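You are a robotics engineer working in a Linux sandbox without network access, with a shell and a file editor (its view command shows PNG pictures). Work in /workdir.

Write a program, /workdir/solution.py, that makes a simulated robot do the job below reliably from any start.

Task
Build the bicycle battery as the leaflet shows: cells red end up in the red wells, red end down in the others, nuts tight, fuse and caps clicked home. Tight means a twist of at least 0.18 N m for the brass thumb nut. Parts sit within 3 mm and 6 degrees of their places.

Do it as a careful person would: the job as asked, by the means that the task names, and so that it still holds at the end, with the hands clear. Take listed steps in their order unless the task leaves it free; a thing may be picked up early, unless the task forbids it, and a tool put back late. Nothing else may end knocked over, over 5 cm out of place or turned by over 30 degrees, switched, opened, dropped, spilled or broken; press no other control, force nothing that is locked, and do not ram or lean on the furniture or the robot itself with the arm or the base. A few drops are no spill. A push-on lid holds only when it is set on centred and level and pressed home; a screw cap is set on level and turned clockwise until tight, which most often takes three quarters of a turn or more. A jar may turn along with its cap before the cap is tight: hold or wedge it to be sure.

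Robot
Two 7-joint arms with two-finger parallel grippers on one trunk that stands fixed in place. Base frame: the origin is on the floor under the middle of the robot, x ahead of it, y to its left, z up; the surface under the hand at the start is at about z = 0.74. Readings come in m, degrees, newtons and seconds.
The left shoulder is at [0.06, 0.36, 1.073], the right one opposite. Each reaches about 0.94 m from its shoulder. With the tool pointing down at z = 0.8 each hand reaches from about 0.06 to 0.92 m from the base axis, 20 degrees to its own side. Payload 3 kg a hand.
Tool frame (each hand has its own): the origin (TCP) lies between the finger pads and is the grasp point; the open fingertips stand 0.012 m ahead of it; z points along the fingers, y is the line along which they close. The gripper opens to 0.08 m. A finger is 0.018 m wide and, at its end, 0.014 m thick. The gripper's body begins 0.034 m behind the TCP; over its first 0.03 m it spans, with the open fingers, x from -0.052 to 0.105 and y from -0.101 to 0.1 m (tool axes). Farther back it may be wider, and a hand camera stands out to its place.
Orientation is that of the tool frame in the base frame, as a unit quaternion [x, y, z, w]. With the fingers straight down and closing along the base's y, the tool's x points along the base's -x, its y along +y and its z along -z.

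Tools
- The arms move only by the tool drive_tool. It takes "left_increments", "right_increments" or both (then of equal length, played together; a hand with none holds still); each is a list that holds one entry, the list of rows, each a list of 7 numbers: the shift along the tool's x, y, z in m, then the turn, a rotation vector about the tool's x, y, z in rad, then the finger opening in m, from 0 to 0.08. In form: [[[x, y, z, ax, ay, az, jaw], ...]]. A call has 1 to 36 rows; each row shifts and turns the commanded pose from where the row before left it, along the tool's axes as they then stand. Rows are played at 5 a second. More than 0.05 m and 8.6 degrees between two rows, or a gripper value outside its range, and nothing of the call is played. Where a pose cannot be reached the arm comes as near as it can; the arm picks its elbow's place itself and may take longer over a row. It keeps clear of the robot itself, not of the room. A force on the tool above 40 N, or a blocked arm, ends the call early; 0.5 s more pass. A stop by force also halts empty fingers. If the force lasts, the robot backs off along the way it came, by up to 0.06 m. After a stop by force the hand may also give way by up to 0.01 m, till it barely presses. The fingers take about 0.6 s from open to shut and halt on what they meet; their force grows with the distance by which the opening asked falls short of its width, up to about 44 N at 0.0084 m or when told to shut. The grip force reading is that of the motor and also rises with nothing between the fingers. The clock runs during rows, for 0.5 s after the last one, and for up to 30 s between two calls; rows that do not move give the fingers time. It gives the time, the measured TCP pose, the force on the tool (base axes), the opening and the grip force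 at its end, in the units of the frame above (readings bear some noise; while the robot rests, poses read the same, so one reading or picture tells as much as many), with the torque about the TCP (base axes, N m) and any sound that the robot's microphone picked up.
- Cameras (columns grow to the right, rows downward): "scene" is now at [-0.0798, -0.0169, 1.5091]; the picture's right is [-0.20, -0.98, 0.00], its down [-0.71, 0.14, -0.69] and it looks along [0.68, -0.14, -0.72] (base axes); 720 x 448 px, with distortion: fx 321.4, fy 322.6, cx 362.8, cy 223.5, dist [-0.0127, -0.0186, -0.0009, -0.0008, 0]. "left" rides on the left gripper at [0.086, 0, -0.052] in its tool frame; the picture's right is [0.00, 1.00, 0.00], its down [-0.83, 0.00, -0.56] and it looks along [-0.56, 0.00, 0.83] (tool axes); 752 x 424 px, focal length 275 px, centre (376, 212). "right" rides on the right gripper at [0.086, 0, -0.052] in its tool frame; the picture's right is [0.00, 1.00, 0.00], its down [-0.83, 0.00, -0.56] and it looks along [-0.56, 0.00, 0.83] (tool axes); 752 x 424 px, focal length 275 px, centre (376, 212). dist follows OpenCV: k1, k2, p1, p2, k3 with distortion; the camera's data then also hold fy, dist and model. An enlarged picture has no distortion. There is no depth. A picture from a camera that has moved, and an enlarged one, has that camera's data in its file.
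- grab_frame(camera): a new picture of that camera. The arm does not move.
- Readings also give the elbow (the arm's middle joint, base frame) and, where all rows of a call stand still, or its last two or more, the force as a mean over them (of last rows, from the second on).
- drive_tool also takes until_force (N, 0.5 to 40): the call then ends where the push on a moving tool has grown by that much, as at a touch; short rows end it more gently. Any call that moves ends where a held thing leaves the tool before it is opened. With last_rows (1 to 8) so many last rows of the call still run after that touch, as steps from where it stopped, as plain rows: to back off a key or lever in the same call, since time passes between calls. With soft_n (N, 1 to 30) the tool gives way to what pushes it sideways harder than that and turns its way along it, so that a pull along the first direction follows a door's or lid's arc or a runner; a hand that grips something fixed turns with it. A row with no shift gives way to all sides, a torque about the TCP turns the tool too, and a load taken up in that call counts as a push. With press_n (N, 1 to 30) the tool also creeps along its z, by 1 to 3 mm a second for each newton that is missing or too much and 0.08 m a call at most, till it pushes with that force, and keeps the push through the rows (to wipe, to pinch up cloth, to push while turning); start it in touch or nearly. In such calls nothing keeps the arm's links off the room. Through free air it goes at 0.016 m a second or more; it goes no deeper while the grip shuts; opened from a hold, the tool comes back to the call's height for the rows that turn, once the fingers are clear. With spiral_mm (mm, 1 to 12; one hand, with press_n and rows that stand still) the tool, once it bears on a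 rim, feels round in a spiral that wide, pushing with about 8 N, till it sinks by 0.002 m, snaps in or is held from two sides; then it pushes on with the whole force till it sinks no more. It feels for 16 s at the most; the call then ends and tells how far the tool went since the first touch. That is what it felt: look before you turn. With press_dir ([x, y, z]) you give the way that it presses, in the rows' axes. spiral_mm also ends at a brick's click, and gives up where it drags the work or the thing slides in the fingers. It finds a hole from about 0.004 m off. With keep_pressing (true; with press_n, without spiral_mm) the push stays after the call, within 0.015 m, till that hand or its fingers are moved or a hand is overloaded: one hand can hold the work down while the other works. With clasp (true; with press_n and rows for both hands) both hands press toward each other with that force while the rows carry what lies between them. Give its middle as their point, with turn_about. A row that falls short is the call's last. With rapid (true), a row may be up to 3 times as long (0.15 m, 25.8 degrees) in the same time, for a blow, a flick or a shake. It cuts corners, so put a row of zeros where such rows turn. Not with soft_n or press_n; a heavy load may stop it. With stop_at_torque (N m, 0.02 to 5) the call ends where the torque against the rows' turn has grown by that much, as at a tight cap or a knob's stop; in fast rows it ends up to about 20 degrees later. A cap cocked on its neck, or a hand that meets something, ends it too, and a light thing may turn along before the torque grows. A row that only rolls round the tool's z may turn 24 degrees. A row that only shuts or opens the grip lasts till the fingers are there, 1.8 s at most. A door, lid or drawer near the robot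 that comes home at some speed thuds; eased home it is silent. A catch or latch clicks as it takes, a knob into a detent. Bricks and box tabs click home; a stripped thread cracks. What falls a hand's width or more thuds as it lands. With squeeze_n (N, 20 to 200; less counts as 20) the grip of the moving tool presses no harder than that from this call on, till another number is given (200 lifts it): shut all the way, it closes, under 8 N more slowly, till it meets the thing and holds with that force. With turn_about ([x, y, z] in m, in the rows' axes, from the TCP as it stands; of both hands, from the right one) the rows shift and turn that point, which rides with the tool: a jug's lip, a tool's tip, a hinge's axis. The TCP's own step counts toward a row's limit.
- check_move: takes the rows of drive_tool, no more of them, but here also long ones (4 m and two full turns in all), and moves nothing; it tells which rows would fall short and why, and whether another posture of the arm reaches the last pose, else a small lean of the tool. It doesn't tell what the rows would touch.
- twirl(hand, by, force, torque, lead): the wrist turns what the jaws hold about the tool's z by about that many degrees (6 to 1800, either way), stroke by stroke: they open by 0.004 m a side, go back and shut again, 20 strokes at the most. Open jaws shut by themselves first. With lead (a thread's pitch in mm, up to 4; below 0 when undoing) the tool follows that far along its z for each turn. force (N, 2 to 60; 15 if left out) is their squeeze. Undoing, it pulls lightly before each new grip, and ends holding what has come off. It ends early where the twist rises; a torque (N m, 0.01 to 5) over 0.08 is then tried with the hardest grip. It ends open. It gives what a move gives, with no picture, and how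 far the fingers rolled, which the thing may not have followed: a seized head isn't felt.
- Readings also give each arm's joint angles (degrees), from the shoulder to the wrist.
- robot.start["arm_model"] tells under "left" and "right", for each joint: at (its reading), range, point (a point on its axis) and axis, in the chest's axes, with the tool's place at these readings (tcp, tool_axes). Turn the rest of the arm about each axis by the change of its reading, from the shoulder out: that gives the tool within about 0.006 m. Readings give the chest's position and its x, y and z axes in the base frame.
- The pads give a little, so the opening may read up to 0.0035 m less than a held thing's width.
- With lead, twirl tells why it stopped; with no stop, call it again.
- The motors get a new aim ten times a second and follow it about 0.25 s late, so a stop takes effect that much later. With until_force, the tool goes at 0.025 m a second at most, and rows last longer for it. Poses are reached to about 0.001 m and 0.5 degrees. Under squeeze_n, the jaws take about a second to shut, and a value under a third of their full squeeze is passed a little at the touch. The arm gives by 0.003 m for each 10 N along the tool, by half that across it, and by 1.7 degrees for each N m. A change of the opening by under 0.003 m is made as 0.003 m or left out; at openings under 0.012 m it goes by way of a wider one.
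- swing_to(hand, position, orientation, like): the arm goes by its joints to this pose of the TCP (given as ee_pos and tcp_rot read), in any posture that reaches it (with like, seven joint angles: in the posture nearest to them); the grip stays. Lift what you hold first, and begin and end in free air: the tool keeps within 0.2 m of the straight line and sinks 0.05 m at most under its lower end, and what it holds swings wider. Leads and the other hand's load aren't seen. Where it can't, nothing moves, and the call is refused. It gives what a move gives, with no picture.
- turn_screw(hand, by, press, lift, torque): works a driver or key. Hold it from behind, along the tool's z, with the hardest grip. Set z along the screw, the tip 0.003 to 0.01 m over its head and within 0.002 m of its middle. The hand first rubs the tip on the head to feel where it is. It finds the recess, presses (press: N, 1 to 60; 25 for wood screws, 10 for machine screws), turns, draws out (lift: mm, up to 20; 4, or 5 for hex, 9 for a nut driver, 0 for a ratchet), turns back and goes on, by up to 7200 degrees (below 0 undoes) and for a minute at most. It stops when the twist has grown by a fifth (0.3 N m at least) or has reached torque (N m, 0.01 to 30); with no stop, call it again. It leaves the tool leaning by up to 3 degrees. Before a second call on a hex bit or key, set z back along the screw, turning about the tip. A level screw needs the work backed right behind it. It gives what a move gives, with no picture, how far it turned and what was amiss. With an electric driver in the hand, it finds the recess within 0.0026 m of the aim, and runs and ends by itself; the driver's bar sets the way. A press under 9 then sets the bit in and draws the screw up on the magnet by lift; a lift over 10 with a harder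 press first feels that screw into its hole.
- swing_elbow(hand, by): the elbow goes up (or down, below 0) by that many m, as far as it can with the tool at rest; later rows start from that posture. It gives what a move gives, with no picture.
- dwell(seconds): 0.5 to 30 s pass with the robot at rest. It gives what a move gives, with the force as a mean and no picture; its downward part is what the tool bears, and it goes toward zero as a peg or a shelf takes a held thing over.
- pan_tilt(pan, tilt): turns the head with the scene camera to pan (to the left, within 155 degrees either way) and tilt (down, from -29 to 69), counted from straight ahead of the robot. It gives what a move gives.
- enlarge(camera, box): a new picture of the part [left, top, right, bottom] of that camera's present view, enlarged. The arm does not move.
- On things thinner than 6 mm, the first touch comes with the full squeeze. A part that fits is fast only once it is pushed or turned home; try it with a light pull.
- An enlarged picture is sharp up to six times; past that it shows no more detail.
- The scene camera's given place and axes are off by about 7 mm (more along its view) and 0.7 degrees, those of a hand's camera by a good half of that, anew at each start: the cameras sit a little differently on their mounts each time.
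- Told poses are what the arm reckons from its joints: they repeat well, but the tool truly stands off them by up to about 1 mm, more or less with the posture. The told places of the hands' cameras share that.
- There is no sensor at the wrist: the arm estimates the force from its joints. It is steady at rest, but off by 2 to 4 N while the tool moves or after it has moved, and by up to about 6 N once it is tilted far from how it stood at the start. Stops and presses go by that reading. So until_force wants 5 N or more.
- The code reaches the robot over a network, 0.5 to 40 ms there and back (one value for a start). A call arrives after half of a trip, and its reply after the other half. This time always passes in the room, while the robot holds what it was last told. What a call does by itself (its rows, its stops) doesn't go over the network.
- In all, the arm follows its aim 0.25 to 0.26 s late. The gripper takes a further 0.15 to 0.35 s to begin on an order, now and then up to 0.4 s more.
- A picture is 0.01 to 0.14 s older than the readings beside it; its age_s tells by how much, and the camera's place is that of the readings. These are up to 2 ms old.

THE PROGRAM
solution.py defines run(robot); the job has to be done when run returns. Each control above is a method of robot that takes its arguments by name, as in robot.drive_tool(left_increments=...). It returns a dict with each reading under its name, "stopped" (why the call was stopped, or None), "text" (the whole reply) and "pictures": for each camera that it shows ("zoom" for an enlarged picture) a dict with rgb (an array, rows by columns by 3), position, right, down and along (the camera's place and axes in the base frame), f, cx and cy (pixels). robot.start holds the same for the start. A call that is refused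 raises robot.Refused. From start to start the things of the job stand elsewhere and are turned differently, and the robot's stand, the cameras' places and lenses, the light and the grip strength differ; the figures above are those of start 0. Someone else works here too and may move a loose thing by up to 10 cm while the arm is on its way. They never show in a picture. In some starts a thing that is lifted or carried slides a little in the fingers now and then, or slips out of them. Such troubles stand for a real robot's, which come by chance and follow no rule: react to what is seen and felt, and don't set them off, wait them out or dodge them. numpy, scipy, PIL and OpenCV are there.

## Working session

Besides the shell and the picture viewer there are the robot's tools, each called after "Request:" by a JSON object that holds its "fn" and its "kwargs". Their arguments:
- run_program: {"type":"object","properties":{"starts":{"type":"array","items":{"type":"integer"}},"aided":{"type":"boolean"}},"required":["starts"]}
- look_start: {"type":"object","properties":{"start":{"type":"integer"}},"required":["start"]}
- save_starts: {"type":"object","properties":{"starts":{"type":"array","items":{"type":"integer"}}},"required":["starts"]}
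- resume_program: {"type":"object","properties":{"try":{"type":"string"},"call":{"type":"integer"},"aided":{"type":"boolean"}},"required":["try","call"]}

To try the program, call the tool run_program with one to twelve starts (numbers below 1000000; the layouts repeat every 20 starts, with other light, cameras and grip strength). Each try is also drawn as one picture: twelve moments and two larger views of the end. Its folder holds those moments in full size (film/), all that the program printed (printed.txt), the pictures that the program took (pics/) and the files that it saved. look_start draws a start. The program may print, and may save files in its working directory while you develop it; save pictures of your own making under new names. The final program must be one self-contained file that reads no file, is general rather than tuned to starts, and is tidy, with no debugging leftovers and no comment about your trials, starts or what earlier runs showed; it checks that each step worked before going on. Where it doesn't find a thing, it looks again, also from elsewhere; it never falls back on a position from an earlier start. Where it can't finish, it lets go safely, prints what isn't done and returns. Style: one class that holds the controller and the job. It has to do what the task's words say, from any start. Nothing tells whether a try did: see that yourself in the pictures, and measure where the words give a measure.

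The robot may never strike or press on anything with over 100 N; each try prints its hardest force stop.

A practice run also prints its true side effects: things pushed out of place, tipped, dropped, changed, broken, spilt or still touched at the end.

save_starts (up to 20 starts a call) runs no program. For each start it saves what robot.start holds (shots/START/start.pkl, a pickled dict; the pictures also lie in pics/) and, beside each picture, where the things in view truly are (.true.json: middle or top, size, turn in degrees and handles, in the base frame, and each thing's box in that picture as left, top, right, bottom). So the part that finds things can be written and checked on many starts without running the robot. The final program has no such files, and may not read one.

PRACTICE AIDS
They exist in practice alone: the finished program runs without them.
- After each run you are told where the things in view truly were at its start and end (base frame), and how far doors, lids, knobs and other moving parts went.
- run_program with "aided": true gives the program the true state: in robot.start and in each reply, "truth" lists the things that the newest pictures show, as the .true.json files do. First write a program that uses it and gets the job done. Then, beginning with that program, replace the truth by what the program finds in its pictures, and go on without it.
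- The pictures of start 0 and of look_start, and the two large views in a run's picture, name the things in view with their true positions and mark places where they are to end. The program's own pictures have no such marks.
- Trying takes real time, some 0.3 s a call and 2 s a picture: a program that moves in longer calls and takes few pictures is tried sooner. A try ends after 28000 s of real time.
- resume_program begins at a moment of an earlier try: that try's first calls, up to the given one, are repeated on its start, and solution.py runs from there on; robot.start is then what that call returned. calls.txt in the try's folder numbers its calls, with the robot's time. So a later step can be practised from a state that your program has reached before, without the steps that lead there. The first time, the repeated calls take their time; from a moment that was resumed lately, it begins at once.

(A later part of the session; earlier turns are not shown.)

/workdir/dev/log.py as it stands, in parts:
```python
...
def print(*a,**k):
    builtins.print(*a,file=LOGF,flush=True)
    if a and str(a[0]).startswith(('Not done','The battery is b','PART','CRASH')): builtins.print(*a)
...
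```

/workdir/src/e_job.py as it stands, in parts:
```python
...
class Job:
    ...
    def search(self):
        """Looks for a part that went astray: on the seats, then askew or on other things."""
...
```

View /workdir/v/b.png

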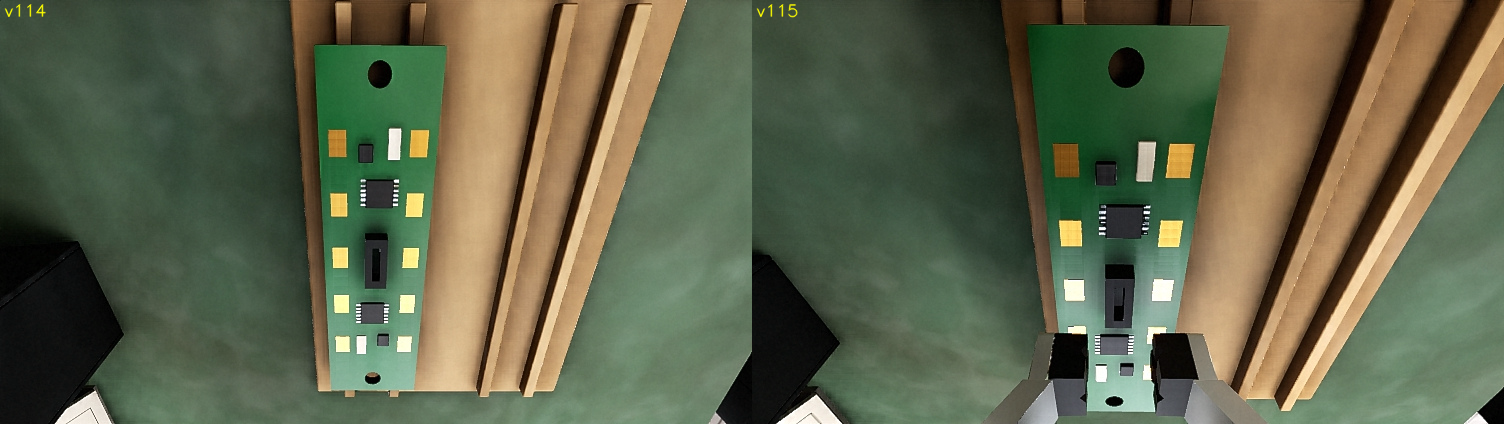

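View /workdir/v/a.png

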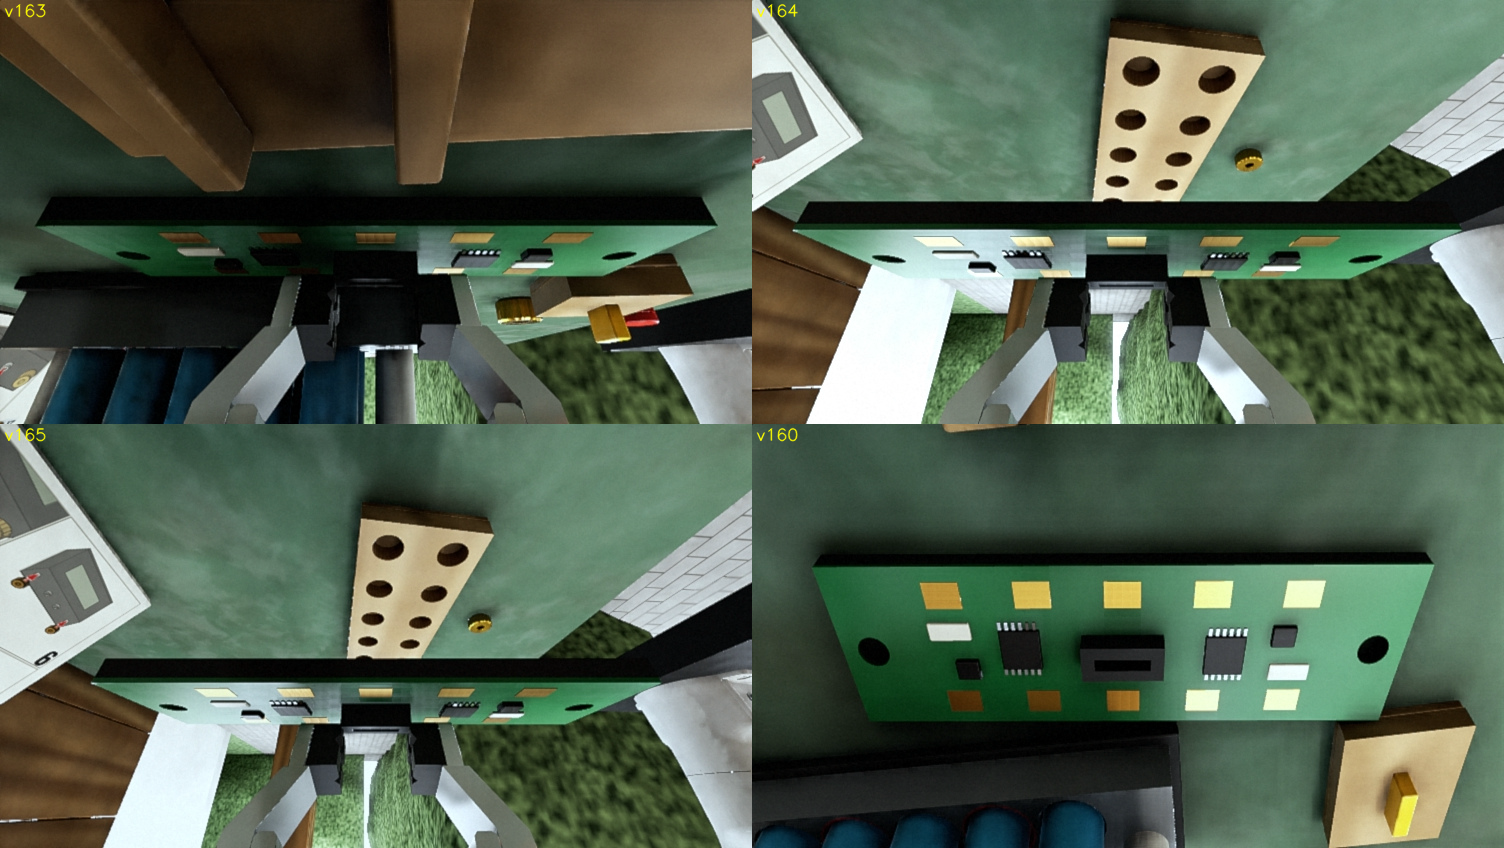

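```bash
cd /workdir && cat > /tmp/g.py <<'E'
import glob,re,collections
st=collections.defaultdict(lambda:[0,0,[]])
for f in sorted(glob.glob('runs/*/log.txt')):
    L=open(f).read().split('\n')
    if int(f.split('/')[1][:3])<14: continue
    for i,l in enumerate(L):
        m=re.search(r'c(\d+)\] GRASP (.*?) (left|right).*tilt (\d+) slant (\d+)',l)
        if not m: continue
        j=re.search(r'jaw=([\d.]+)',L[i+1])
        if not j: continue
        key=(m[2].split()[-1],round(float(j[1])/4)*4)
        st[key][0]+=1
        for k in range(i+1,min(i+60,len(L))):
            if 'GRASP' in L[k] or 'DONE' in L[k]: break
            if 'left the tool' in L[k]:
                r=re.search(r'play c(\d+) (\w+).*z=([\d.]+).*row (\d+)',L[k]); st[key][1]+=1
                st[key][2].append(f"{f.split('/')[1]}:+{int(r[1])-int(m[1])}{r[2][:2]}r{r[4]}" if r else f); break
for k,v in sorted(st.items()): print(k,v[0],v[1],' '.join(v[2])[:900])
E
python3 /tmp/g.py
```

```text
('board', 0) 1 0 
('board', 8) 20 1 026_start108:+3rir8
('board', 24) 14 3 028_start113:+3rir6 042_start125:+4trr8 042_start125:+7trr17
('cap', 20) 45 0 
('cell', 20) 332 8 026_start106:+3rir7 026_start107:+3rir6 026_start108:+3rir5 026_start108:+3rir5 028_start111:+3rir5 042_start125:+4trr8 042_start126:+3rir5 042_start130:+12pur5
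('cell', 72) 1 0 
('cover', 60) 25 2 028_start113:+4trr3 042_start128:+4trr14
('fuse', 0) 1 0 
('fuse', 4) 10 0 
('fuse', 12) 1 0 
('fuse', 16) 37 0 
('fuse', 20) 15 0 
('fuse', 24) 1 0 
('holder', 52) 35 2 028_start119:+3rir6 042_start126:+3rir6
('nut', 24) 55 6 028_start111:+3rir6 028_start119:+3rir10 042_start128:+3rir6 042_start134:+4trr5 042_start134:+3rir8 042_start134:+4trr4
('spacer', 16) 66 1 042_start128:+3rir7
```

```bash
cd /workdir && for s in 123 126 127 128 129 130 131 132 133 134; do echo "== $s"; grep -nE "^[a-z ]+: |SET DOWN|TOOK BACK|NUDGE|STRAYS|REFUSED|limit|balk" runs/042_start$s/log.txt | cut -c1-230; done; dev/nuts runs/042 2>/dev/null | head -40
```

```text
== 123
366:fuse: the left arm didn't get there
371:fuse: the left arm didn't get there
377:fuse: the left arm didn't get there
384:fuse: the left arm didn't get there
389:fuse: the left arm didn't get there
395:fuse: the left arm didn't get there
== 126
195:blue cell: it slipped out of the fingers
320:holder: it slipped out of the fingers
421:[688s c456] TOOK BACK fuse 14 base [662.4  -37.33] -14.0
557:cover: it is not where it was seen
== 127
341:[555s c355] SET DOWN fuse
573:   REFUSED swing_to it found no way there; nothing moved
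== 128
268:spacer: it slipped out of the fingers
308:[493s c316] SET DOWN spacer
391:[658s c414] SET DOWN fuse
540:cover: it is not where it was seen
555:cover: it slipped out of the fingers
591:nut: it slipped out of the fingers
== 129
344:[622s c374] SET DOWN fuse
== 130
98:red cell: it slipped out of the fingers
372:[694s c430] SET DOWN fuse
== 131
113:[220s c118] SET DOWN red cell
146:[294s c154] SET DOWN red cell
180:[374s c195] SET DOWN red cell
== 132
327:[540s c342] NUDGE fuse [ 452.47 -211.    742.89]
332:fuse: it had to be pushed into the open
344:[592s c373] SET DOWN fuse
374:      play c417 press right ok=False {'until_force': 24} z=859.3 err=[ 0.89 -1.22 22.9 ] rot=[-0.11  0.04  0.16] F=[0.1, 0.5, 0.3] T=[-0.05, 0.08, 0.07] jaw=0.0/0N stopped in row 26 (right hand): the force on the tool passed i
589:nut: the battery is not where it was seen
== 133
354:[550s c349] SET DOWN fuse
== 134
411:[478s c298] SET DOWN holder
424:holder: it is not where it was seen
542:nut: it slipped out of the fingers
565:nut: it slipped out of the fingers
609:nut: it slipped out of the fingers
755:[1049s c650] SET DOWN nut
```

```bash
cd /workdir && sed -n 355,412p runs/042_start123/log.txt | cut -c1-250; echo; sed -n 360,385p runs/042_start132/log.txt | cut -c1-330; sed -n 578,596p runs/042_start132/log.txt | cut -c1-250
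```

```text
      fit#239 locate_battery v118 s=0.89 n=539 d=[ 0.05 -0.03  0.26] r=[-0.02  0.01  0.19]
      fit#240 locate_battery v118 s=0.86 n=218 d=[-0.04  0.28 -0.05] r=[-0.   -0.01 -0.02]
      play c314 lower left ok=True {'until_force': 10} z=887.7 err=[-0.01 -0.18  0.68] rot=[ 0.04 -0.05  0.15] F=[-1.3, 2.3, -1.3] T=[-0.01, -0.16, 0.29] jaw=9.7/33N None
      play c317 push_in left ok=False {'until_force': 7} z=839.3 err=[ 0.09 -0.08  2.78] rot=[ 0.04 -0.05  0.15] F=[-0.6, 1.1, 1.0] T=[0.01, -0.14, 0.0] jaw=9.7/33N stopped in row 16 (left hand): the force on the tool changed by as much as was asked;
      fit#241 find_on_seat v119 s=0.99 n=252 d=[ 0.04 -0.15 -0.32] r=[ 0.02 -0.39 -0.1 ]
      fit#242 find_on_seat v119 s=0.28 n=246 d=[ 0.24 -0.12 -0.01] r=[ 0.07 -0.05 -0.17]
[510s c320] DONE board 14 base [684.52  65.29] -107.1
[520s c337] identify 7s missing {} base (array([684.39,  65.22]), -107.3)
      lea60(859,31) cov74(729,-248) cap93(482,114) cap93(359,-51) nut92(394,256) fus92(344,-174) nut85(429,190)
      >> ['left hand out of reach, approached as far as the arm can: row 26 (row 26: the arm would meet the other arm; short by 0.013 m and 3.0 degrees)']
      play c339 travel left ok=False {} z=913.2 err=[-0.97 39.4  13.35] rot=[ 6.74 -2.41 -6.91] F=[1.4, 0.2, 0.1] T=[0.04, 0.17, 0.08] jaw=30.5/0N None
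fuse: the left arm didn't get there
[547s c356] identify 7s missing {} base (array([684.82,  65.57]), -107.3)
      lea61(860,30) cov68(730,-248) cap97(483,113) cap96(360,-51) fus93(345,-174) nut88(430,189) nut85(395,255)
      >> ['left hand out of reach, approached as far as the arm can: row 26 (row 26: the arm would meet the other arm; short by 0.008 m and 2.0 degrees)']
      play c358 travel left ok=False {} z=912.4 err=[ 1.97 34.42 12.55] rot=[ 6.07 -2.32 -6.33] F=[-1.5, 3.7, -2.2] T=[-0.07, -0.03, -0.2] jaw=31.0/0N None
fuse: the left arm didn't get there
[574s c375] identify 6s missing {} base (array([685.25,  64.92]), -107.2)
      lea62(860,31) cov74(729,-248) cap96(359,-51) nut92(394,256) cap92(483,114) nut87(429,190) fus85(344,-174)
[587s c378]    swing left [2.3, -48.0, -29.1, 143.0, -21.6, 81.9, 14.8] -> [-35.5, -41.0, -0.7, 144.1, -0.7, 76.9, -6.4]
      >> ['left hand out of reach, approached as far as the arm can: row 26 (row 26: the arm would meet the other arm; short by 0.012 m and 3.0 degrees)']
      play c379 travel left ok=False {} z=913.4 err=[ 0.4  38.57 13.55] rot=[ 6.57 -2.49 -7.06] F=[-0.9, 2.0, -0.1] T=[-0.05, 0.07, -0.23] jaw=31.3/0N None
fuse: the left arm didn't get there
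[596s c381]    swing left [32.7, 33.9, 45.1, 108.1, -60.7, 83.6, -34.8] -> [79.1, 22.0, -7.9, 109.8, -38.7, 71.2, -48.3]
[604s c391]    swing left [41.5, 23.3, -37.1, 61.9, 19.1, 126.5, 10.8] -> [15.1, 19.7, 0.9, 62.9, 8.6, 124.2, 19.1]
[610s c400] identify 6s missing {} base (array([684.63,  64.12]), -107.1)
      lea59(859,30) cov73(729,-247) cap95(482,113) cap93(359,-50) fus88(344,-173) nut87(429,191) nut87(393,255)
      >> ['left hand out of reach, approached as far as the arm can: row 26 (row 26: the arm would meet the other arm; short by 0.012 m and 3.0 degrees)']
      play c402 travel left ok=False {} z=912.5 err=[ 0.23 39.02 12.65] rot=[ 6.47 -2.33 -7.06] F=[-0.8, 3.1, -0.6] T=[-0.03, -0.09, -0.28] jaw=31.4/0N None
fuse: the left arm didn't get there
[635s c419] identify 6s missing {} base (array([685.06,  64.58]), -107.3)
      lea59(859,30) cov71(729,-248) cap95(483,114) cap93(359,-50) nut92(394,256) fus91(344,-174) nut91(430,189)
      >> ['left hand out of reach, approached as far as the arm can: row 26 (row 26: the arm would meet the other arm; short by 0.013 m and 3.0 degrees)']
      play c421 travel left ok=False {} z=915.6 err=[ 0.22 39.38 15.75] rot=[ 6.75 -2.57 -7.31] F=[0.0, 1.9, -0.4] T=[-0.12, -0.09, -0.12] jaw=30.7/0N None
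fuse: the left arm didn't get there
[660s c438] identify 7s missing {} base (array([684.31,  64.86]), -107.3)
      lea47(859,40) cov68(729,-248) fus95(344,-174) cap93(359,-51) cap93(483,114) nut89(429,190) nut86(394,257)
[674s c441]    swing left [4.0, -48.5, -30.5, 143.2, -22.5, 81.9, 15.9] -> [-35.5, -40.6, -0.7, 144.2, -0.4, 76.6, -6.3]
      >> ['left hand out of reach, approached as far as the arm can: row 26 (row 26: the arm would meet the other arm; short by 0.016 m and 4.0 degrees)']
      play c442 travel left ok=False {} z=913.7 err=[ 0.97 41.74 13.85] rot=[ 7.02 -2.35 -7.5 ] F=[-0.7, 2.5, 0.4] T=[-0.01, 0.11, -0.13] jaw=30.4/0N None
fuse: the left arm didn't get there
[683s c444]    swing left [32.3, 33.1, 45.0, 109.2, -60.8, 82.9, -35.1] -> [78.7, 21.3, -7.4, 110.9, -39.4, 70.5, -48.3]
[691s c454]    swing left [41.3, 23.0, -36.8, 62.0, 19.0, 126.6, 11.1] -> [15.1, 19.7, 0.6, 62.6, 8.9, 124.6, 19.4]
[697s c463] identify 7s missing {} base (array([684.74,  65.22]), -107.2)
      lea61(859,31) cov74(729,-247) cap95(482,114) cap93(359,-50) nut92(393,256) fus89(344,-173) nut86(429,189)
[707s c465]    swing right [-16.4, 19.3, 35.7, 67.0, -1.8, 123.4, 19.8] -> [9.0, 17.0, 1.9, 66.4, 6.0, 124.0, 13.3]
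      fit#243 inspect v218 s=0.91 n=145 d=[-0.1  -1.2   1.04] r=[0.   0.61 0.  ]
      fit#244 look_closely v218 s=0.93 n=145 d=[0.01 0.01 0.24] r=[0.1  0.02 0.05]
      play c469 lower left ok=True {'until_force': 10} z=779.9 err=[0.76 0.81 0.05] rot=[-0.18 -0.15  0.01] F=[0.3, 0.8, 0.5] T=[0.01, 0.16, 0.0] jaw=31.1/0N None
      fit#245 inspect v219 s=0.72 n=347 d=[ 0.77  0.18 -0.42] r=[ 0.01 -0.    0.  ]
      fit#246 inspect v219 s=0.71 n=352 d=[-0.03 -0.01 -0.41] r=[ 5.67 -0.06  0.37]
      fit#247 inspect v219 s=0.74 n=340 d=[0.99 0.56 6.94] r=[-9.06  0.45  3.74]
      fit#248 inspect v219 s=0.70 n=368 d=[ 0.98  0.55 -6.86] r=[25.34  0.7  -2.38]
      fit#249 inspect v219 s=0.72 n=358 d=[-1.24  2.71 -0.36] r=[ 5.55 -8.67 -2.02]
      fit#250 inspect v219 s=0.72 n=358 d=[ 1.58 -2.5  -0.46] r=[5.9  8.69 1.98]
      fit#251 look_closely v219 s=0.97 n=202 d=[ 0.03 -0.04  0.  ] r=[ 0.19 -0.04  0.  ]
      play c471 lower left ok=True {'until_force': 7} z=755.2 err=[ 0.2  -0.17  0.35] rot=[0.17 0.12 0.25] F=[0.7, 1.7, 3.9] T=[-0.06, -0.01, 0.05] jaw=31.1/0N None
[725s c471] GRASP fuse left at [ 344.67 -174.29  743.21] tilt 90 slant 45 grip [ 0.    0.   17.89] q [ 58.  48.  17. 100. -66.  67. -34.]

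      play c390 lower right ok=True {'until_force': 10} z=855.9 err=[ 0.42 -0.14 -0.19] rot=[-0.12  0.07  0.02] F=[0.0, 1.0, 0.7] T=[-0.26, 0.0, 0.19] jaw=17.8/37N None
      fit#218 locate_battery v160 s=0.71 n=762 d=[-0.38  0.31 -0.29] r=[0.04 0.08 0.03]
      fit#219 locate_battery v160 s=0.75 n=257 d=[0.36 0.05 0.02] r=[ 0.02  0.01 -0.06]
      fit#220 plug_in v161 s=0.98 n=114 d=[0.23 0.07 0.12] r=[ 0.  0. -0.]
      play c398 plug_in right ok=False {'until_force': 18} z=850.1 err=[ 0.74  0.52 20.61] rot=[-0.18 -0.35 -0.34] F=[-0.1, 0.7, 1.0] T=[-0.02, -0.11, 0.17] jaw=17.8/36N stopped in row 7 (right hand): the force on the tool changed by as much as was asked; the 
      fit#221 plug_in v162 s=0.64 n=132 d=[-0.38 -0.58  0.42] r=[-0.  0. -0.]
      play c404 plug_in right ok=False {'until_force': 18} z=849.5 err=[ 0.24 -0.14 20.01] rot=[ 0.04  0.12 -0.24] F=[1.2, 1.0, -0.6] T=[0.06, -0.12, 0.09] jaw=17.8/36N stopped in row 7 (right hand): the force on the tool changed by as much as was asked; the 
      fit#222 plug_in v163 s=0.10 n=134 d=[-0.64 -0.65 -0.33] r=[ 0. -0. -0.]
      play c411 plug_in right ok=False {'until_force': 18} z=848.4 err=[ 0.05 -0.3  18.91] rot=[-0.14 -0.6  -0.04] F=[0.4, 1.1, -1.1] T=[-0.06, 0.03, 0.15] jaw=17.8/36N stopped in row 6 (right hand): the force on the tool changed by as much as was asked; the 
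      fit#223 find_on_seat v164 s=0.60 n=77 d=[-0.49 -0.24  0.14] r=[-0.02 -0.   -0.03]
      fit#224 find_on_seat v164 s=0.92 n=85 d=[-0.58 -0.19 -0.69] r=[ 0.02  0.14 -0.08]
      fit#225 locate_battery v165 s=0.82 n=765 d=[ 0.33 -0.62  0.05] r=[-0.01  0.01 -0.01]
      fit#226 locate_battery v165 s=0.77 n=306 d=[ 0.09 -0.26 -0.13] r=[0.   0.01 0.02]
      >> ['heard: snap', 'stops so far: 1, the hardest at 40 N']
      play c417 press right ok=False {'until_force': 24} z=859.3 err=[ 0.89 -1.22 22.9 ] rot=[-0.11  0.04  0.16] F=[0.1, 0.5, 0.3] T=[-0.05, 0.08, 0.07] jaw=0.0/0N stopped in row 26 (right hand): the force on the tool passed its limit at 40 N (the readin
      >> ['stops so far: 1, the hardest at 40 N']
      fit#227 find_on_seat v166 s=0.79 n=82 d=[ 1.11  1.03 -0.14] r=[-0.32  0.19 -0.08]
      fit#228 find_on_seat v166 s=0.84 n=85 d=[ 1.05  1.09 -2.51] r=[ 0.26  0.2  -0.06]
[672s c419] DONE fuse 15 base [ 584.82 -131.22] 49.4
      >> ['stops so far: 1, the hardest at 40 N']
      fit#229 inspect v167 s=0.94 n=184 d=[0.01 0.11 0.01] r=[ 0.   -0.02 -0.09]
      fit#230 look_closely v167 s=0.94 n=184 d=[ 0.02 -0.04 -0.01] r=[ 0.01 -0.03  0.  ]
      >> ['stops so far: 1, the hardest at 40 N']
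      play c422 lower right ok=True {'until_force': 10} z=866.3 err=[0.24 0.58 0.34] rot=[-0.12  0.2  -0.17] F=[-0.2, -0.6, 1.3] T=[-0.14, 0.02, -0.02] jaw=78.0/0N None
      fit#231 inspect v168 s=0.95 n=367 d=[ 0.05 -0.05  0.03] r=[ 0.   -0.03  0.  ]
      fit#232 look_closely v168 s=0.96 n=183 d=[-0.03 -0.09  0.01] r=[-0.05 -0.04  0.01]
      play c532 grasp right ok=True {'squeeze_n': 40} z=754.3 err=[ 0.  -0.1  0. ] rot=[-0.  0. -0.] F=[-0.5, -0.7, 1.7] T=[0.01, 0.04, 0.0] jaw=22.6/36N None
      fit#301 grasp v196 s=0.87 n=165 d=[ 0.2   0.58 -0.05] r=[0.31 0.01 0.01]
      >> ['stops so far: 1, the hardest at 40 N']
[871s c534] INSERT nut [-74.   0.] cost 1.1 lift 0.0 slant 0 held [-0.35  0.12 -0.02]
      >> ['stops so far: 1, the hardest at 40 N']
      fit#302 measure_load v197 s=0.87 n=155 d=[-0.02  0.02  0.02] r=[ 0.07  0.   -0.  ]
      fit#303 locate_battery v198 s=0.38 n=276 d=[-0.48  0.17  0.09] r=[0.01 0.   2.61]
      fit#304 locate_battery v198 s=0.61 n=51 d=[-0.27  0.07 -0.01] r=[ 0.01 -0.    0.1 ]
      >> ['stops so far: 1, the hardest at 40 N']
      play c538 lower right ok=True {'until_force': 10} z=879.6 err=[0.29 1.05 0.13] rot=[ 0.11 -0.23 -0.1 ] F=[-0.4, 0.7, 1.2] T=[-0.13, 0.12, 0.02] jaw=22.6/36N None
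      fit#305 locate_battery v199 s=0.28 n=232 d=[-0.4   0.89 -0.11] r=[0.01 0.   0.56]
nut: the battery is not where it was seen
      >> ['stops so far: 1, the hardest at 40 N']
      >> ['stops so far: 1, the hardest at 40 N']
      >> ['stops so far: 1, the hardest at 40 N']
      >> ['stops so far: 1, the hardest at 40 N']
[888s c543]    swing left [7.2, -50.0, -32.5, 142.9, -24.4, 83.0, 18.0] -> [-35.4, -40.7, -0.8, 144.2, -0.6, 76.6, -6.2]
      >> ['stops so far: 1, the hardest at 40 N']
[890s c551] identify 3s missing {} base (array([ 591.6 , -136.95]), 47.9)
```

```bash
cd /workdir && sed -n 548,560p runs/042_start126/log.txt | cut -c1-250; echo; sed -n 532,560p runs/042_start128/log.txt | cut -c1-250; echo; sed -n 396,428p runs/042_start134/log.txt | cut -c1-250; sed -n 735,760p runs/042_start134/log.txt | cut -c1-250;  cat dev/nuts; grep -h twist runs/042*/log.txt | awk '{print $3}' | sort -n | awk '$1>0.1' | tr '\n' ' '
```

```text
      fit#392 inspect v196 s=0.17 n=233 d=[-2.47  3.98  3.23] r=[ 2.91 -0.33  0.51]
      fit#393 inspect v196 s=0.09 n=234 d=[ 3.65 -1.79  1.58] r=[-0.85 -1.26  0.89]
      fit#394 inspect v196 s=0.10 n=241 d=[ 7.87  2.5  -4.28] r=[ 2.88 -4.34  0.98]
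      fit#395 inspect v196 s=0.12 n=228 d=[-0.42  6.93 -3.07] r=[ 2.78  1.3  -0.3 ]
      fit#396 inspect v196 s=0.10 n=274 d=[5.14 1.1  0.64] r=[ 2.19 -1.96 -1.62]
      fit#397 inspect v196 s=0.18 n=233 d=[-4.82  4.1   2.82] r=[ 4.2  -0.08  0.44]
      fit#398 inspect v196 s=0.07 n=231 d=[ 5.41 -2.19 -1.59] r=[ 0.76 -1.65  0.84]
      fit#399 inspect v196 s=0.16 n=187 d=[ 3.96  5.   -3.  ] r=[ 1.97 -2.91  1.97]
      fit#400 look_closely v196 s=0.13 n=230 d=[-0.05  0.04 -0.12] r=[ 0.05  0.04 -0.  ]
cover: it is not where it was seen
[735s c497] identify 7s missing {} base (array([661.67, -37.54]), -14.0)
      lea61(935,90) cov63(820,-340) nut98(561,180) cap91(445,-267) cap90(586,72) nut89(453,81)
      fit#401 inspect v211 s=0.92 n=231 d=[ 0.33 -0.6   0.78] r=[0.   0.03 0.12]

      fit#376 inspect v172 s=0.23 n=208 d=[ 5.43 -3.67 -7.74] r=[-0.83 -0.4  -2.56]
      fit#377 inspect v172 s=0.24 n=189 d=[-1.91 -3.41  1.14] r=[-1.97  0.35  3.42]
      fit#378 inspect v172 s=0.19 n=233 d=[-2.94 -7.71  0.24] r=[-3.3   1.42 -1.01]
      fit#379 inspect v172 s=0.18 n=253 d=[-2.14 -2.54  1.74] r=[-2.4  -0.23  0.69]
      fit#380 inspect v172 s=0.19 n=189 d=[0.51 2.89 3.02] r=[ 0.7  -1.21  0.14]
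      fit#381 inspect v172 s=0.19 n=212 d=[ 5.52 -3.28 -3.53] r=[-0.13 -1.57 -0.09]
      fit#382 inspect v172 s=0.23 n=189 d=[-4.39 -4.9   0.81] r=[-2.1   1.89  0.7 ]
      fit#383 look_closely v172 s=0.21 n=182 d=[0.06 0.   0.13] r=[-0.   -0.06  0.01]
cover: it is not where it was seen
[766s c479] identify 6s missing {} base (array([739.54,  33.75]), -84.0)
      lea52(951,22) cov58(886,-382) nut99(555,221) nut97(513,141) cap96(580,93) cap90(430,-141)
      fit#384 inspect v187 s=0.90 n=191 d=[-0.32 -0.53  0.95] r=[-0.    0.01  0.09]
      fit#385 look_closely v187 s=0.90 n=191 d=[-0.03 -0.01  0.02] r=[-0.01  0.01 -0.  ]
      play c482 lower right ok=True {'until_force': 10} z=867.9 err=[0.12 0.14 0.13] rot=[-0.12 -0.06 -0.2 ] F=[-0.4, 1.3, 2.0] T=[0.05, -0.18, -0.11] jaw=80.0/0N None
      fit#386 inspect v188 s=0.88 n=388 d=[-0.14 -0.14 -0.07] r=[-0.03  0.06  0.01]
      fit#387 look_closely v188 s=0.87 n=197 d=[-0.19 -0.1  -0.06] r=[-0.01  0.09 -0.04]
      play c484 lower right ok=True {'until_force': 7} z=842.9 err=[ 0.23 -0.36  0.21] rot=[-0.16 -0.25 -0.3 ] F=[-0.3, 1.0, 3.5] T=[-0.14, -0.23, 0.11] jaw=80.0/0N None
[781s c484] GRASP cover right at [ 885.3  -382.87  793.53] tilt 0 slant 12 grip [  0.     0.   102.66] q [-6. 64.  7. 55. -9. 50.  7.]
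      play c485 grasp right ok=True {'squeeze_n': 40} z=842.8 err=[ 0.   0.1 -0.1] rot=[ 0.11 -0.12 -0.01] F=[-1.3, 0.3, 2.4] T=[0.0, -0.33, -0.01] jaw=59.5/39N None
      fit#388 grasp v189 s=0.87 n=198 d=[-0.18  0.08 -0.06] r=[-0.04 -0.06  0.04]
[785s c487] INSERT cover [0. 0.] cost 2.2 lift 0.0 slant 12 held [0.92 0.13 1.67]
      >> ['heard: thud']
      play c488 travel right ok=False {} z=988.3 err=[2.08 1.84 0.35] rot=[0.15 0.05 0.58] F=[-1.3, 0.5, 1.1] T=[-0.04, -0.33, 0.01] jaw=0.0/31N stopped in row 14 (right hand): the held thing left the tool; the commanded pose is now th
cover: it slipped out of the fingers
[792s c490]    swing right [-7.5, 23.8, 45.4, 109.8, -8.2, 47.4, -56.0] -> [31.8, 17.4, 2.6, 109.7, 13.4, 47.8, -70.1]
[805s c508] identify 7s missing {} base (array([739.12,  33.78]), -84.0)
      lea52(951,22) cov84(567,48) nut99(555,222) cap86(430,-140) nut85(513,141) cap96(580,93)
      fit#389 locate_battery v204 s=0.89 n=382 d=[-0.55 -0.89  0.2 ] r=[-0.   -0.01  0.  ]
      fit#390 locate_battery v204 s=0.87 n=90 d=[-0.07 -0.16  0.03] r=[0.   0.03 0.02]

      fit#292 inspect v109 s=0.43 n=322 d=[-2.64 -1.21  1.79] r=[-9.01  3.38  4.88]
      fit#293 inspect v109 s=0.38 n=320 d=[-2.7  -1.1  -5.31] r=[-6.76  0.8  -1.97]
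      fit#294 inspect v109 s=0.37 n=310 d=[-3.3   0.33  0.73] r=[-10.9    4.29   3.62]
      fit#295 look_closely v109 s=0.79 n=321 d=[0. 0. 0.] r=[ 0.  0. -0.]
      play c293 lower right ok=True {'until_force': 10} z=795.9 err=[0.63 0.95 0.52] rot=[ 0.17 -0.18 -0.26] F=[-0.1, -0.8, -0.1] T=[-0.04, -0.07, -0.08] jaw=63.0/0N None
      fit#296 inspect v110 s=0.80 n=679 d=[-0.02 -0.12 -0.21] r=[ 0.21 -0.21 -0.07]
      fit#297 inspect v110 s=0.60 n=632 d=[-1.64  0.27  1.93] r=[-12.56  -0.57  -0.22]
      fit#298 inspect v110 s=0.41 n=678 d=[-1.61  0.36 -2.38] r=[0.25 0.72 0.66]
      fit#299 inspect v110 s=0.44 n=662 d=[0.21 0.75 0.02] r=[2.04 2.3  0.81]
      fit#300 inspect v110 s=0.45 n=664 d=[0.1  0.13 0.04] r=[ 1.53 -0.42 -0.38]
      fit#301 look_closely v110 s=0.80 n=358 d=[-0.05 -0.13 -0.1 ] r=[0.09 0.06 0.03]
      play c295 lower right ok=False {'until_force': 7} z=771.3 err=[-0.06  0.03  1.05] rot=[-0.03  0.32  0.1 ] F=[-0.9, -0.9, -1.5] T=[-0.04, -0.04, -0.23] jaw=63.0/0N stopped in row 8 (right hand): the force on the tool changed by as much as was as
[474s c295] GRASP holder right at [ 343.57 -358.85  759.79] tilt 33 slant 41 grip [50.    0.   13.18] q [-12.  18. -10. 154.  46.  50.  41.]
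      play c296 grasp right ok=True {'squeeze_n': 30} z=771.3 err=[0. 0. 0.] rot=[-0. -0.  0.] F=[-1.2, -1.0, -1.8] T=[-0.04, -0.03, -0.23] jaw=51.8/30N None
      fit#302 grasp v111 s=0.89 n=314 d=[ 1.99  0.03 -0.89] r=[ 0.46  0.14 -0.26]
[478s c298] SET DOWN holder
      play c300 lower right ok=True {'until_force': 10} z=775.1 err=[0.43 0.88 0.32] rot=[-0.06 -0.16 -0.26] F=[-0.1, 0.6, -2.2] T=[-0.07, 0.08, 0.07] jaw=51.5/29N None
      play c301 set_down right ok=True {'until_force': 6} z=762.0 err=[ 0.43 -0.42  0.22] rot=[-0.15  0.01  0.27] F=[-0.4, -0.4, 0.3] T=[-0.15, 0.14, 0.03] jaw=51.7/29N None
      fit#303 inspect v112 s=0.81 n=319 d=[ 0.05 -0.32  0.64] r=[-0.    0.01 -0.2 ]
      fit#304 look_closely v112 s=0.82 n=319 d=[ 0.01 -0.01  0.1 ] r=[-0.03  0.09  0.01]
      play c307 lower right ok=True {'until_force': 10} z=779.7 err=[-0.15 -0.38  0.56] rot=[ 0.04  0.1  -0.28] F=[-0.4, 0.5, 1.7] T=[-0.19, 0.04, -0.12] jaw=61.6/0N None
      fit#305 inspect v113 s=0.38 n=703 d=[ 0.01  0.02 -0.14] r=[-0.01  0.01 -0.01]
      fit#306 inspect v113 s=0.40 n=702 d=[0.27 0.23 0.21] r=[-2.46  0.36  0.04]
      fit#307 inspect v113 s=0.27 n=779 d=[-0.74 -0.61 -0.43] r=[ 1.32 -0.89  0.27]
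      fit#308 inspect v113 s=0.26 n=779 d=[ 0.81  0.99 -1.21] r=[-1.42 -1.22 -0.31]
      fit#309 inspect v113 s=0.36 n=702 d=[-0.91  1.7  -0.34] r=[-2.78 -7.47 -0.3 ]
      fit#310 inspect v113 s=0.35 n=705 d=[ 0.78 -1.97  1.37] r=[ 5.56  9.35 -0.43]
      fit#311 look_closely v113 s=0.06 n=384 d=[ 0.57  0.18 -0.36] r=[ 0.01 -0.02 -0.25]
holder: it is not where it was seen
[531s c327] identify 11s missing {} base (array([435.84, -86.2 ]), 177.6)
      lea72(796,-96) boa98(512,-351) hol82(376,309) cov61(648,-420) nut96(364,101) cap96(459,6) cap88(335,-361) nut85(430,68) fus82(544,-195)
      fit#312 inspect v128 s=0.82 n=319 d=[-0.7  -1.4  -0.91] r=[ 1.53  0.04 -0.11]
      fit#313 look_closely v128 s=0.82 n=319 d=[-0. -0. -0.] r=[0. 0. 0.]
      fit#515 inspect v254 s=0.73 n=109 d=[  1.82   0.16 -10.28] r=[16.02  1.23 -1.48]
      fit#516 inspect v254 s=0.69 n=147 d=[ 4.97  0.81 -9.34] r=[ 4.71 -7.33  0.02]
      fit#517 inspect v254 s=0.76 n=109 d=[  0.98   2.77 -13.66] r=[-0.18  9.72 -0.04]
      fit#518 inspect v254 s=0.79 n=108 d=[  2.3    3.01 -10.  ] r=[-2.75  1.93 -0.01]
      fit#519 inspect v254 s=0.55 n=143 d=[ 2.33  2.75 -9.7 ] r=[-2.53  0.99  1.31]
      fit#520 inspect v254 s=0.69 n=108 d=[  1.52   1.99 -10.08] r=[15.93  2.   -2.72]
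      fit#521 inspect v254 s=0.81 n=108 d=[ 3.66  1.99 -9.25] r=[-2.82 -6.61  0.03]
      fit#522 look_closely v254 s=0.64 n=114 d=[-0.01 -0.06 -0.03] r=[-0.6   0.02 -0.  ]
      play c645 lower left ok=True {'until_force': 10} z=779.6 err=[ 0.02  0.67 -0.25] rot=[-0.32 -0.26  0.06] F=[0.7, -1.5, 5.2] T=[0.39, -0.42, 0.07] jaw=36.1/0N None
      fit#523 inspect v255 s=0.66 n=303 d=[-0.15  0.29 -0.96] r=[-0.02  0.62  0.  ]
      fit#524 inspect v255 s=0.75 n=301 d=[-0.18 -0.32  0.88] r=[-2.72  1.33 -0.01]
      fit#525 inspect v255 s=0.42 n=411 d=[ 0.21 -0.12  4.45] r=[ 1.81 -1.03 -1.37]
      fit#526 inspect v255 s=0.32 n=296 d=[-0.23 -0.22  1.87] r=[ 8.44  0.55 -0.72]
      fit#527 inspect v255 s=0.76 n=301 d=[ 1.25 -1.42  1.16] r=[-2.89 -7.56  0.05]
      fit#528 inspect v255 s=0.67 n=301 d=[-2.01  0.27  1.48] r=[-3.03  7.92 -0.06]
      fit#529 look_closely v255 s=0.68 n=189 d=[-0.01  0.14 -0.27] r=[-0.17  0.34 -0.  ]
      play c647 lower left ok=True {'until_force': 7} z=755.1 err=[-0.14 -0.16  0.25] rot=[ 0.18  0.24 -0.2 ] F=[0.1, -1.1, 6.1] T=[0.36, -0.4, 0.16] jaw=36.1/0N None
[1045s c647] GRASP nut left at [410.5  112.69 751.19] tilt 90 slant 45 grip [ 0.    0.   11.32] q [ 22.  29.  -0. 137.  69.  49.  19.]
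      play c648 grasp left ok=True {'squeeze_n': 40} z=755.1 err=[0. 0. 0.] rot=[-0.24  0.04  0.18] F=[1.0, -1.3, 5.4] T=[0.39, -0.32, 0.1] jaw=22.7/30N None
      fit#530 grasp v256 s=0.62 n=107 d=[ 0.02  0.33 -0.25] r=[0.01 0.91 0.  ]
[1049s c650] SET DOWN nut
      play c652 lower left ok=True {'until_force': 10} z=766.3 err=[-1.34 -0.07 -1.66] rot=[ 0.03 -0.08  0.04] F=[-0.3, 0.6, -0.1] T=[-0.17, -0.05, 0.28] jaw=22.7/30N None
      play c653 set_down left ok=False {'until_force': 6} z=756.7 err=[-0.14 -0.17  1.74] rot=[-0.09 -0.12 -0.05] F=[-1.7, 0.5, 0.3] T=[-0.13, -0.39, 0.17] jaw=22.7/30N stopped in row 6 (left hand): the force on the tool changed by as much as was ask
      >> twist -0.01 [-0.01 -0.04 -0.01] yaw 177.4
[1072s c657]    swing left [84.5, -2.5, -59.3, 150.4, -43.3, 30.7, 108.4] -> [18.8, -9.0, 8.3, 150.8, -31.2, 35.3, 98.0]
      fit#531 inspect v257 s=0.24 n=150 d=[-1.81 -0.9  -0.55] r=[ 0.    0.06 -0.14]
#!/usr/bin/env python3
import sys,re
for l in open(f'/workdir/runs/{sys.argv[1]}/log.txt'):
    if 'GRASP nut' in l: print('\n'+l.strip()[:150])
    elif 'INSERT nut' in l or l.startswith('nut:') or 'DONE nut' in l: print('\n'+l.strip()[:150])
    elif 'twist' in l: print(' tw'+re.search(r'twist (\S+)',l)[1]+' y'+l.split('yaw ')[1].strip(),end=' |')
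    elif 'screw_down' in l and 'play' in l: print(' '+('' if 'ok=True' in l else 'STOP')+'z'+re.search(r'z=([\d.]+)',l)[1],end='')
0.11 0.11 0.12 0.13 0.15 0.16 0.17 0.18 0.18 0.20 0.21 0.21 0.21 0.22 0.22 0.22 0.23 0.24 0.24 0.24 0.25 0.27 0.28 0.31 0.33 0.39 0.42 0.44 0.46 0.46 0.48 0.48 0.48 0.51 0.58 0.64 
```

```bash
cd /workdir && cat dev/oj.py; cat dev/ed.py; cat src/a_geometry.py | sed -n 1,75p
```

```text
import sys; sys.argv=['x']; exec(open('/workdir/dev/lg.py').read())
import time
def job(run,call=None,nsweeps=2):
    R=Run(run); c,tag,blob=[s for s in R.states if call is None or s[0]==call][-1]; st=pickle.loads(zlib.decompress(blob))
    j=Job.__new__(Job); j.__dict__.update({k:v for k,v in st.items() if k not in('things','built','load')})
    j.things=[Thing(k,p,ASKEW if a else LEVEL) for k,p,a in st['things']]; j.built=[STEPS[i] for i in st['built']]; j.todo=[x for i,x in enumerate(STEPS) if i not in st['built']]
    j.load=st['load'] and Load(*st['load']); j.balked=[]; j.doubts=[]
    start=pickle.load(open('/workdir/shots/0/start.pkl','rb')); j.arm={h:Arm(start['arm_model'][h],pose(1000*np.array(start['chest position']))) for h in HANDS}
    N=5 if int(run[:3])<26 else 7
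    ns=[n for n,v in enumerate(R.views) if v['call']<=c and v['tag'] in('run','skip','EXPERIMENT')][-N*nsweeps:]
    j.sweeps=[[R.view(n,j.mount[R.views[n]['hand']]) for n in ns[i:i+N]] for i in range(0,len(ns),N)]
    return j
def show(j): print(' '.join(f"{t.kind[:3]}{t.quality*100:.0f}({t.middle[0]:.0f},{t.middle[1]:.0f},{t.middle[2]:.0f},t{tilt_of(t.pose):.0f})" for t in j.things))
def front(j,kind): j.todo=[x for x in j.todo if x[0]==kind]+[x for x in j.todo if x[0]!=kind]
def plan(j,thing):
    t=time.time(); front(j,thing.kind); onward=j.seat_costs(); holds=grips(thing.kind)
    picks=list(j.ways_at(thing.pose,holds,j.terrain(thing),'take').items()); relay=not any(k in onward for k,_ in picks)
    if relay: j.relays(onward)
    tot=[w.cost+onward.get(k,np.inf) for k,w in picks]
    if not picks: return 'NO PICK'
    k,w=picks[np.argmin(tot)]
    return f"{len(picks)} picks, best {min(tot):.0f} {k} slant {slant_of(w.tool):.0f} lift {w.lift:.1f} {'relay' if relay else ''} {time.time()-t:.0f}s"
def labelim(top,i):
    pal={'table':(0,90,0),'green':(0,255,0),'dark':(30,30,30),'red':(255,0,0),'orange':(255,140,0),'wood':(140,90,40),'brass':None,'yellow':(255,255,0),'blue':(0,120,255),'white':(255,255,255),'grey':(140,140,140)}
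    L=top.labels[i]; im=np.full(L.shape+(3,),(90,0,90),np.uint8)
    for n in ['grey','table','dark','green','red','wood','orange','blue','white','yellow']:
        im[L>>list(COLOURS).index(n)&1>0]=pal[n]
    return im
def crops(j,p,r=40,size=240):
    out=[]
    for views in j.sweeps:
        top=TopView(views)
        for i,v in list(enumerate(views))[1:]:
            u=v.project(np.array(p,float))
            if v.inside(u,10):
                h=r*v.f/norm(v.camera[:3,3]-p); M=np.array([[size/2/h,0,size/2-u[0]*size/2/h],[0,size/2/h,size/2-u[1]*size/2/h]])
                out+=[cv2.warpAffine(u8(v),M,(size,size),flags=cv2.INTER_CUBIC),cv2.warpAffine(labelim(top,i),M,(size,size),flags=cv2.INTER_NEAREST)]
    return out
def tmap(j,c,r=200,marks=()):
    T=j.terrain(); h=np.maximum(T.height,j.wood*WOOD_TOP)-TABLE
    im=cv2.applyColorMap(np.uint8(np.clip(np.sqrt(np.maximum(h,0))*20,0,255)),cv2.COLORMAP_TURBO)[...,::-1].copy(); im[(h<=0)&~j.free]=90
    for m in marks: i,k=map_index(np.array(m,float)); cv2.circle(im,(int(k),int(i)),2,(255,255,255),-1)
    i,k=map_index(np.array(c,float)); n=r//2; im=np.pad(im,((n,n),(n,n),(0,0)))[i:i+2*n,k:k+2*n][::-1,::-1]
    return cv2.resize(im,(380,380),interpolation=cv2.INTER_NEAREST)
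def sub(p,a,b):
    s=open(p).read(); assert s.count(a)==1,(p,a,s.count(a)); open(p,'w').write(s.replace(a,b))
def meth(name,new,p='/workdir/src/e_job.py'):
    """replace a whole method"""
    import re
    s=open(p).read(); m=re.search(r'^    def '+name+r'\(.*?(?=^    def |^    # ---|^    @|^\S|\Z)',s,re.S|re.M); assert m,name
    tail=m.group(0)[len(m.group(0).rstrip('\n')):]
    open(p,'w').write(s[:m.start()]+(new.strip('\n')+tail if new else '')+s[m.end():])
G='/workdir/src/a_geometry.py'; V='/workdir/src/b_view.py'; S='/workdir/src/c_survey.py'; P='/workdir/src/c_parts.py'; J='/workdir/src/e_job.py'; A='/workdir/src/d_arm.py'
"""Builds the bicycle battery as the leaflet shows it.

Lengths are in mm and angles in degrees. A pose is a 4 x 4 matrix. A part's frame lies in the
middle of its underside, with z up and x along its length.
"""
import math
from collections import Counter, namedtuple
from contextlib import suppress
from itertools import islice, product

import cv2
import numpy as np
from scipy.linalg import block_diag
from scipy.spatial.transform import Rotation

# ---------------------------------------------------------------------------------------- poses


def pose(shift=(0, 0, 0), turn=(0, 0, 0)):
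    """The pose with this shift and this rotation vector."""
    result = np.eye(4)
    result[:3, :3] = cv2.Rodrigues(np.radians(np.array(turn, float)))[0]
    result[:3, 3] = shift
    return result


def at(x=0.0, y=0.0, z=0.0, yaw=0.0):
    return pose((x, y, z), (0, 0, yaw))


def downward(yaw=0.0, lean=0.0):
    """The tool pointing down; a positive lean raises the camera's side."""
    return at(yaw=yaw) @ pose(turn=(0, 180 + lean, 0))


def inv(frame):
    return np.linalg.inv(frame)


def carry(frame, points):
    return np.asarray(points, float) @ frame[:3, :3].T + frame[:3, 3]


def twist(frame):
    """Shift and rotation vector of a pose, as six numbers."""
    return np.r_[frame[:3, 3], Rotation.from_matrix(frame[:3, :3]).as_rotvec(degrees=True)]


def yaw_of(frame):
    return math.degrees(math.atan2(-frame[0, 1], frame[1, 1]))


def tilt_of(frame):
    return math.degrees(math.acos(np.clip(frame[2, 2], -1, 1)))


def slant_of(tool):
    """How far a tool leans from pointing straight down."""
    return 180 - tilt_of(tool)


def raised(frame, by):
    return at(z=by) @ frame


def wrap(angle, period=360.0):
    return (angle + period / 2) % period - period / 2


def norm(vector):
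    return float(np.linalg.norm(vector))


# --------------------------------------------------------------------------------------- shapes
```

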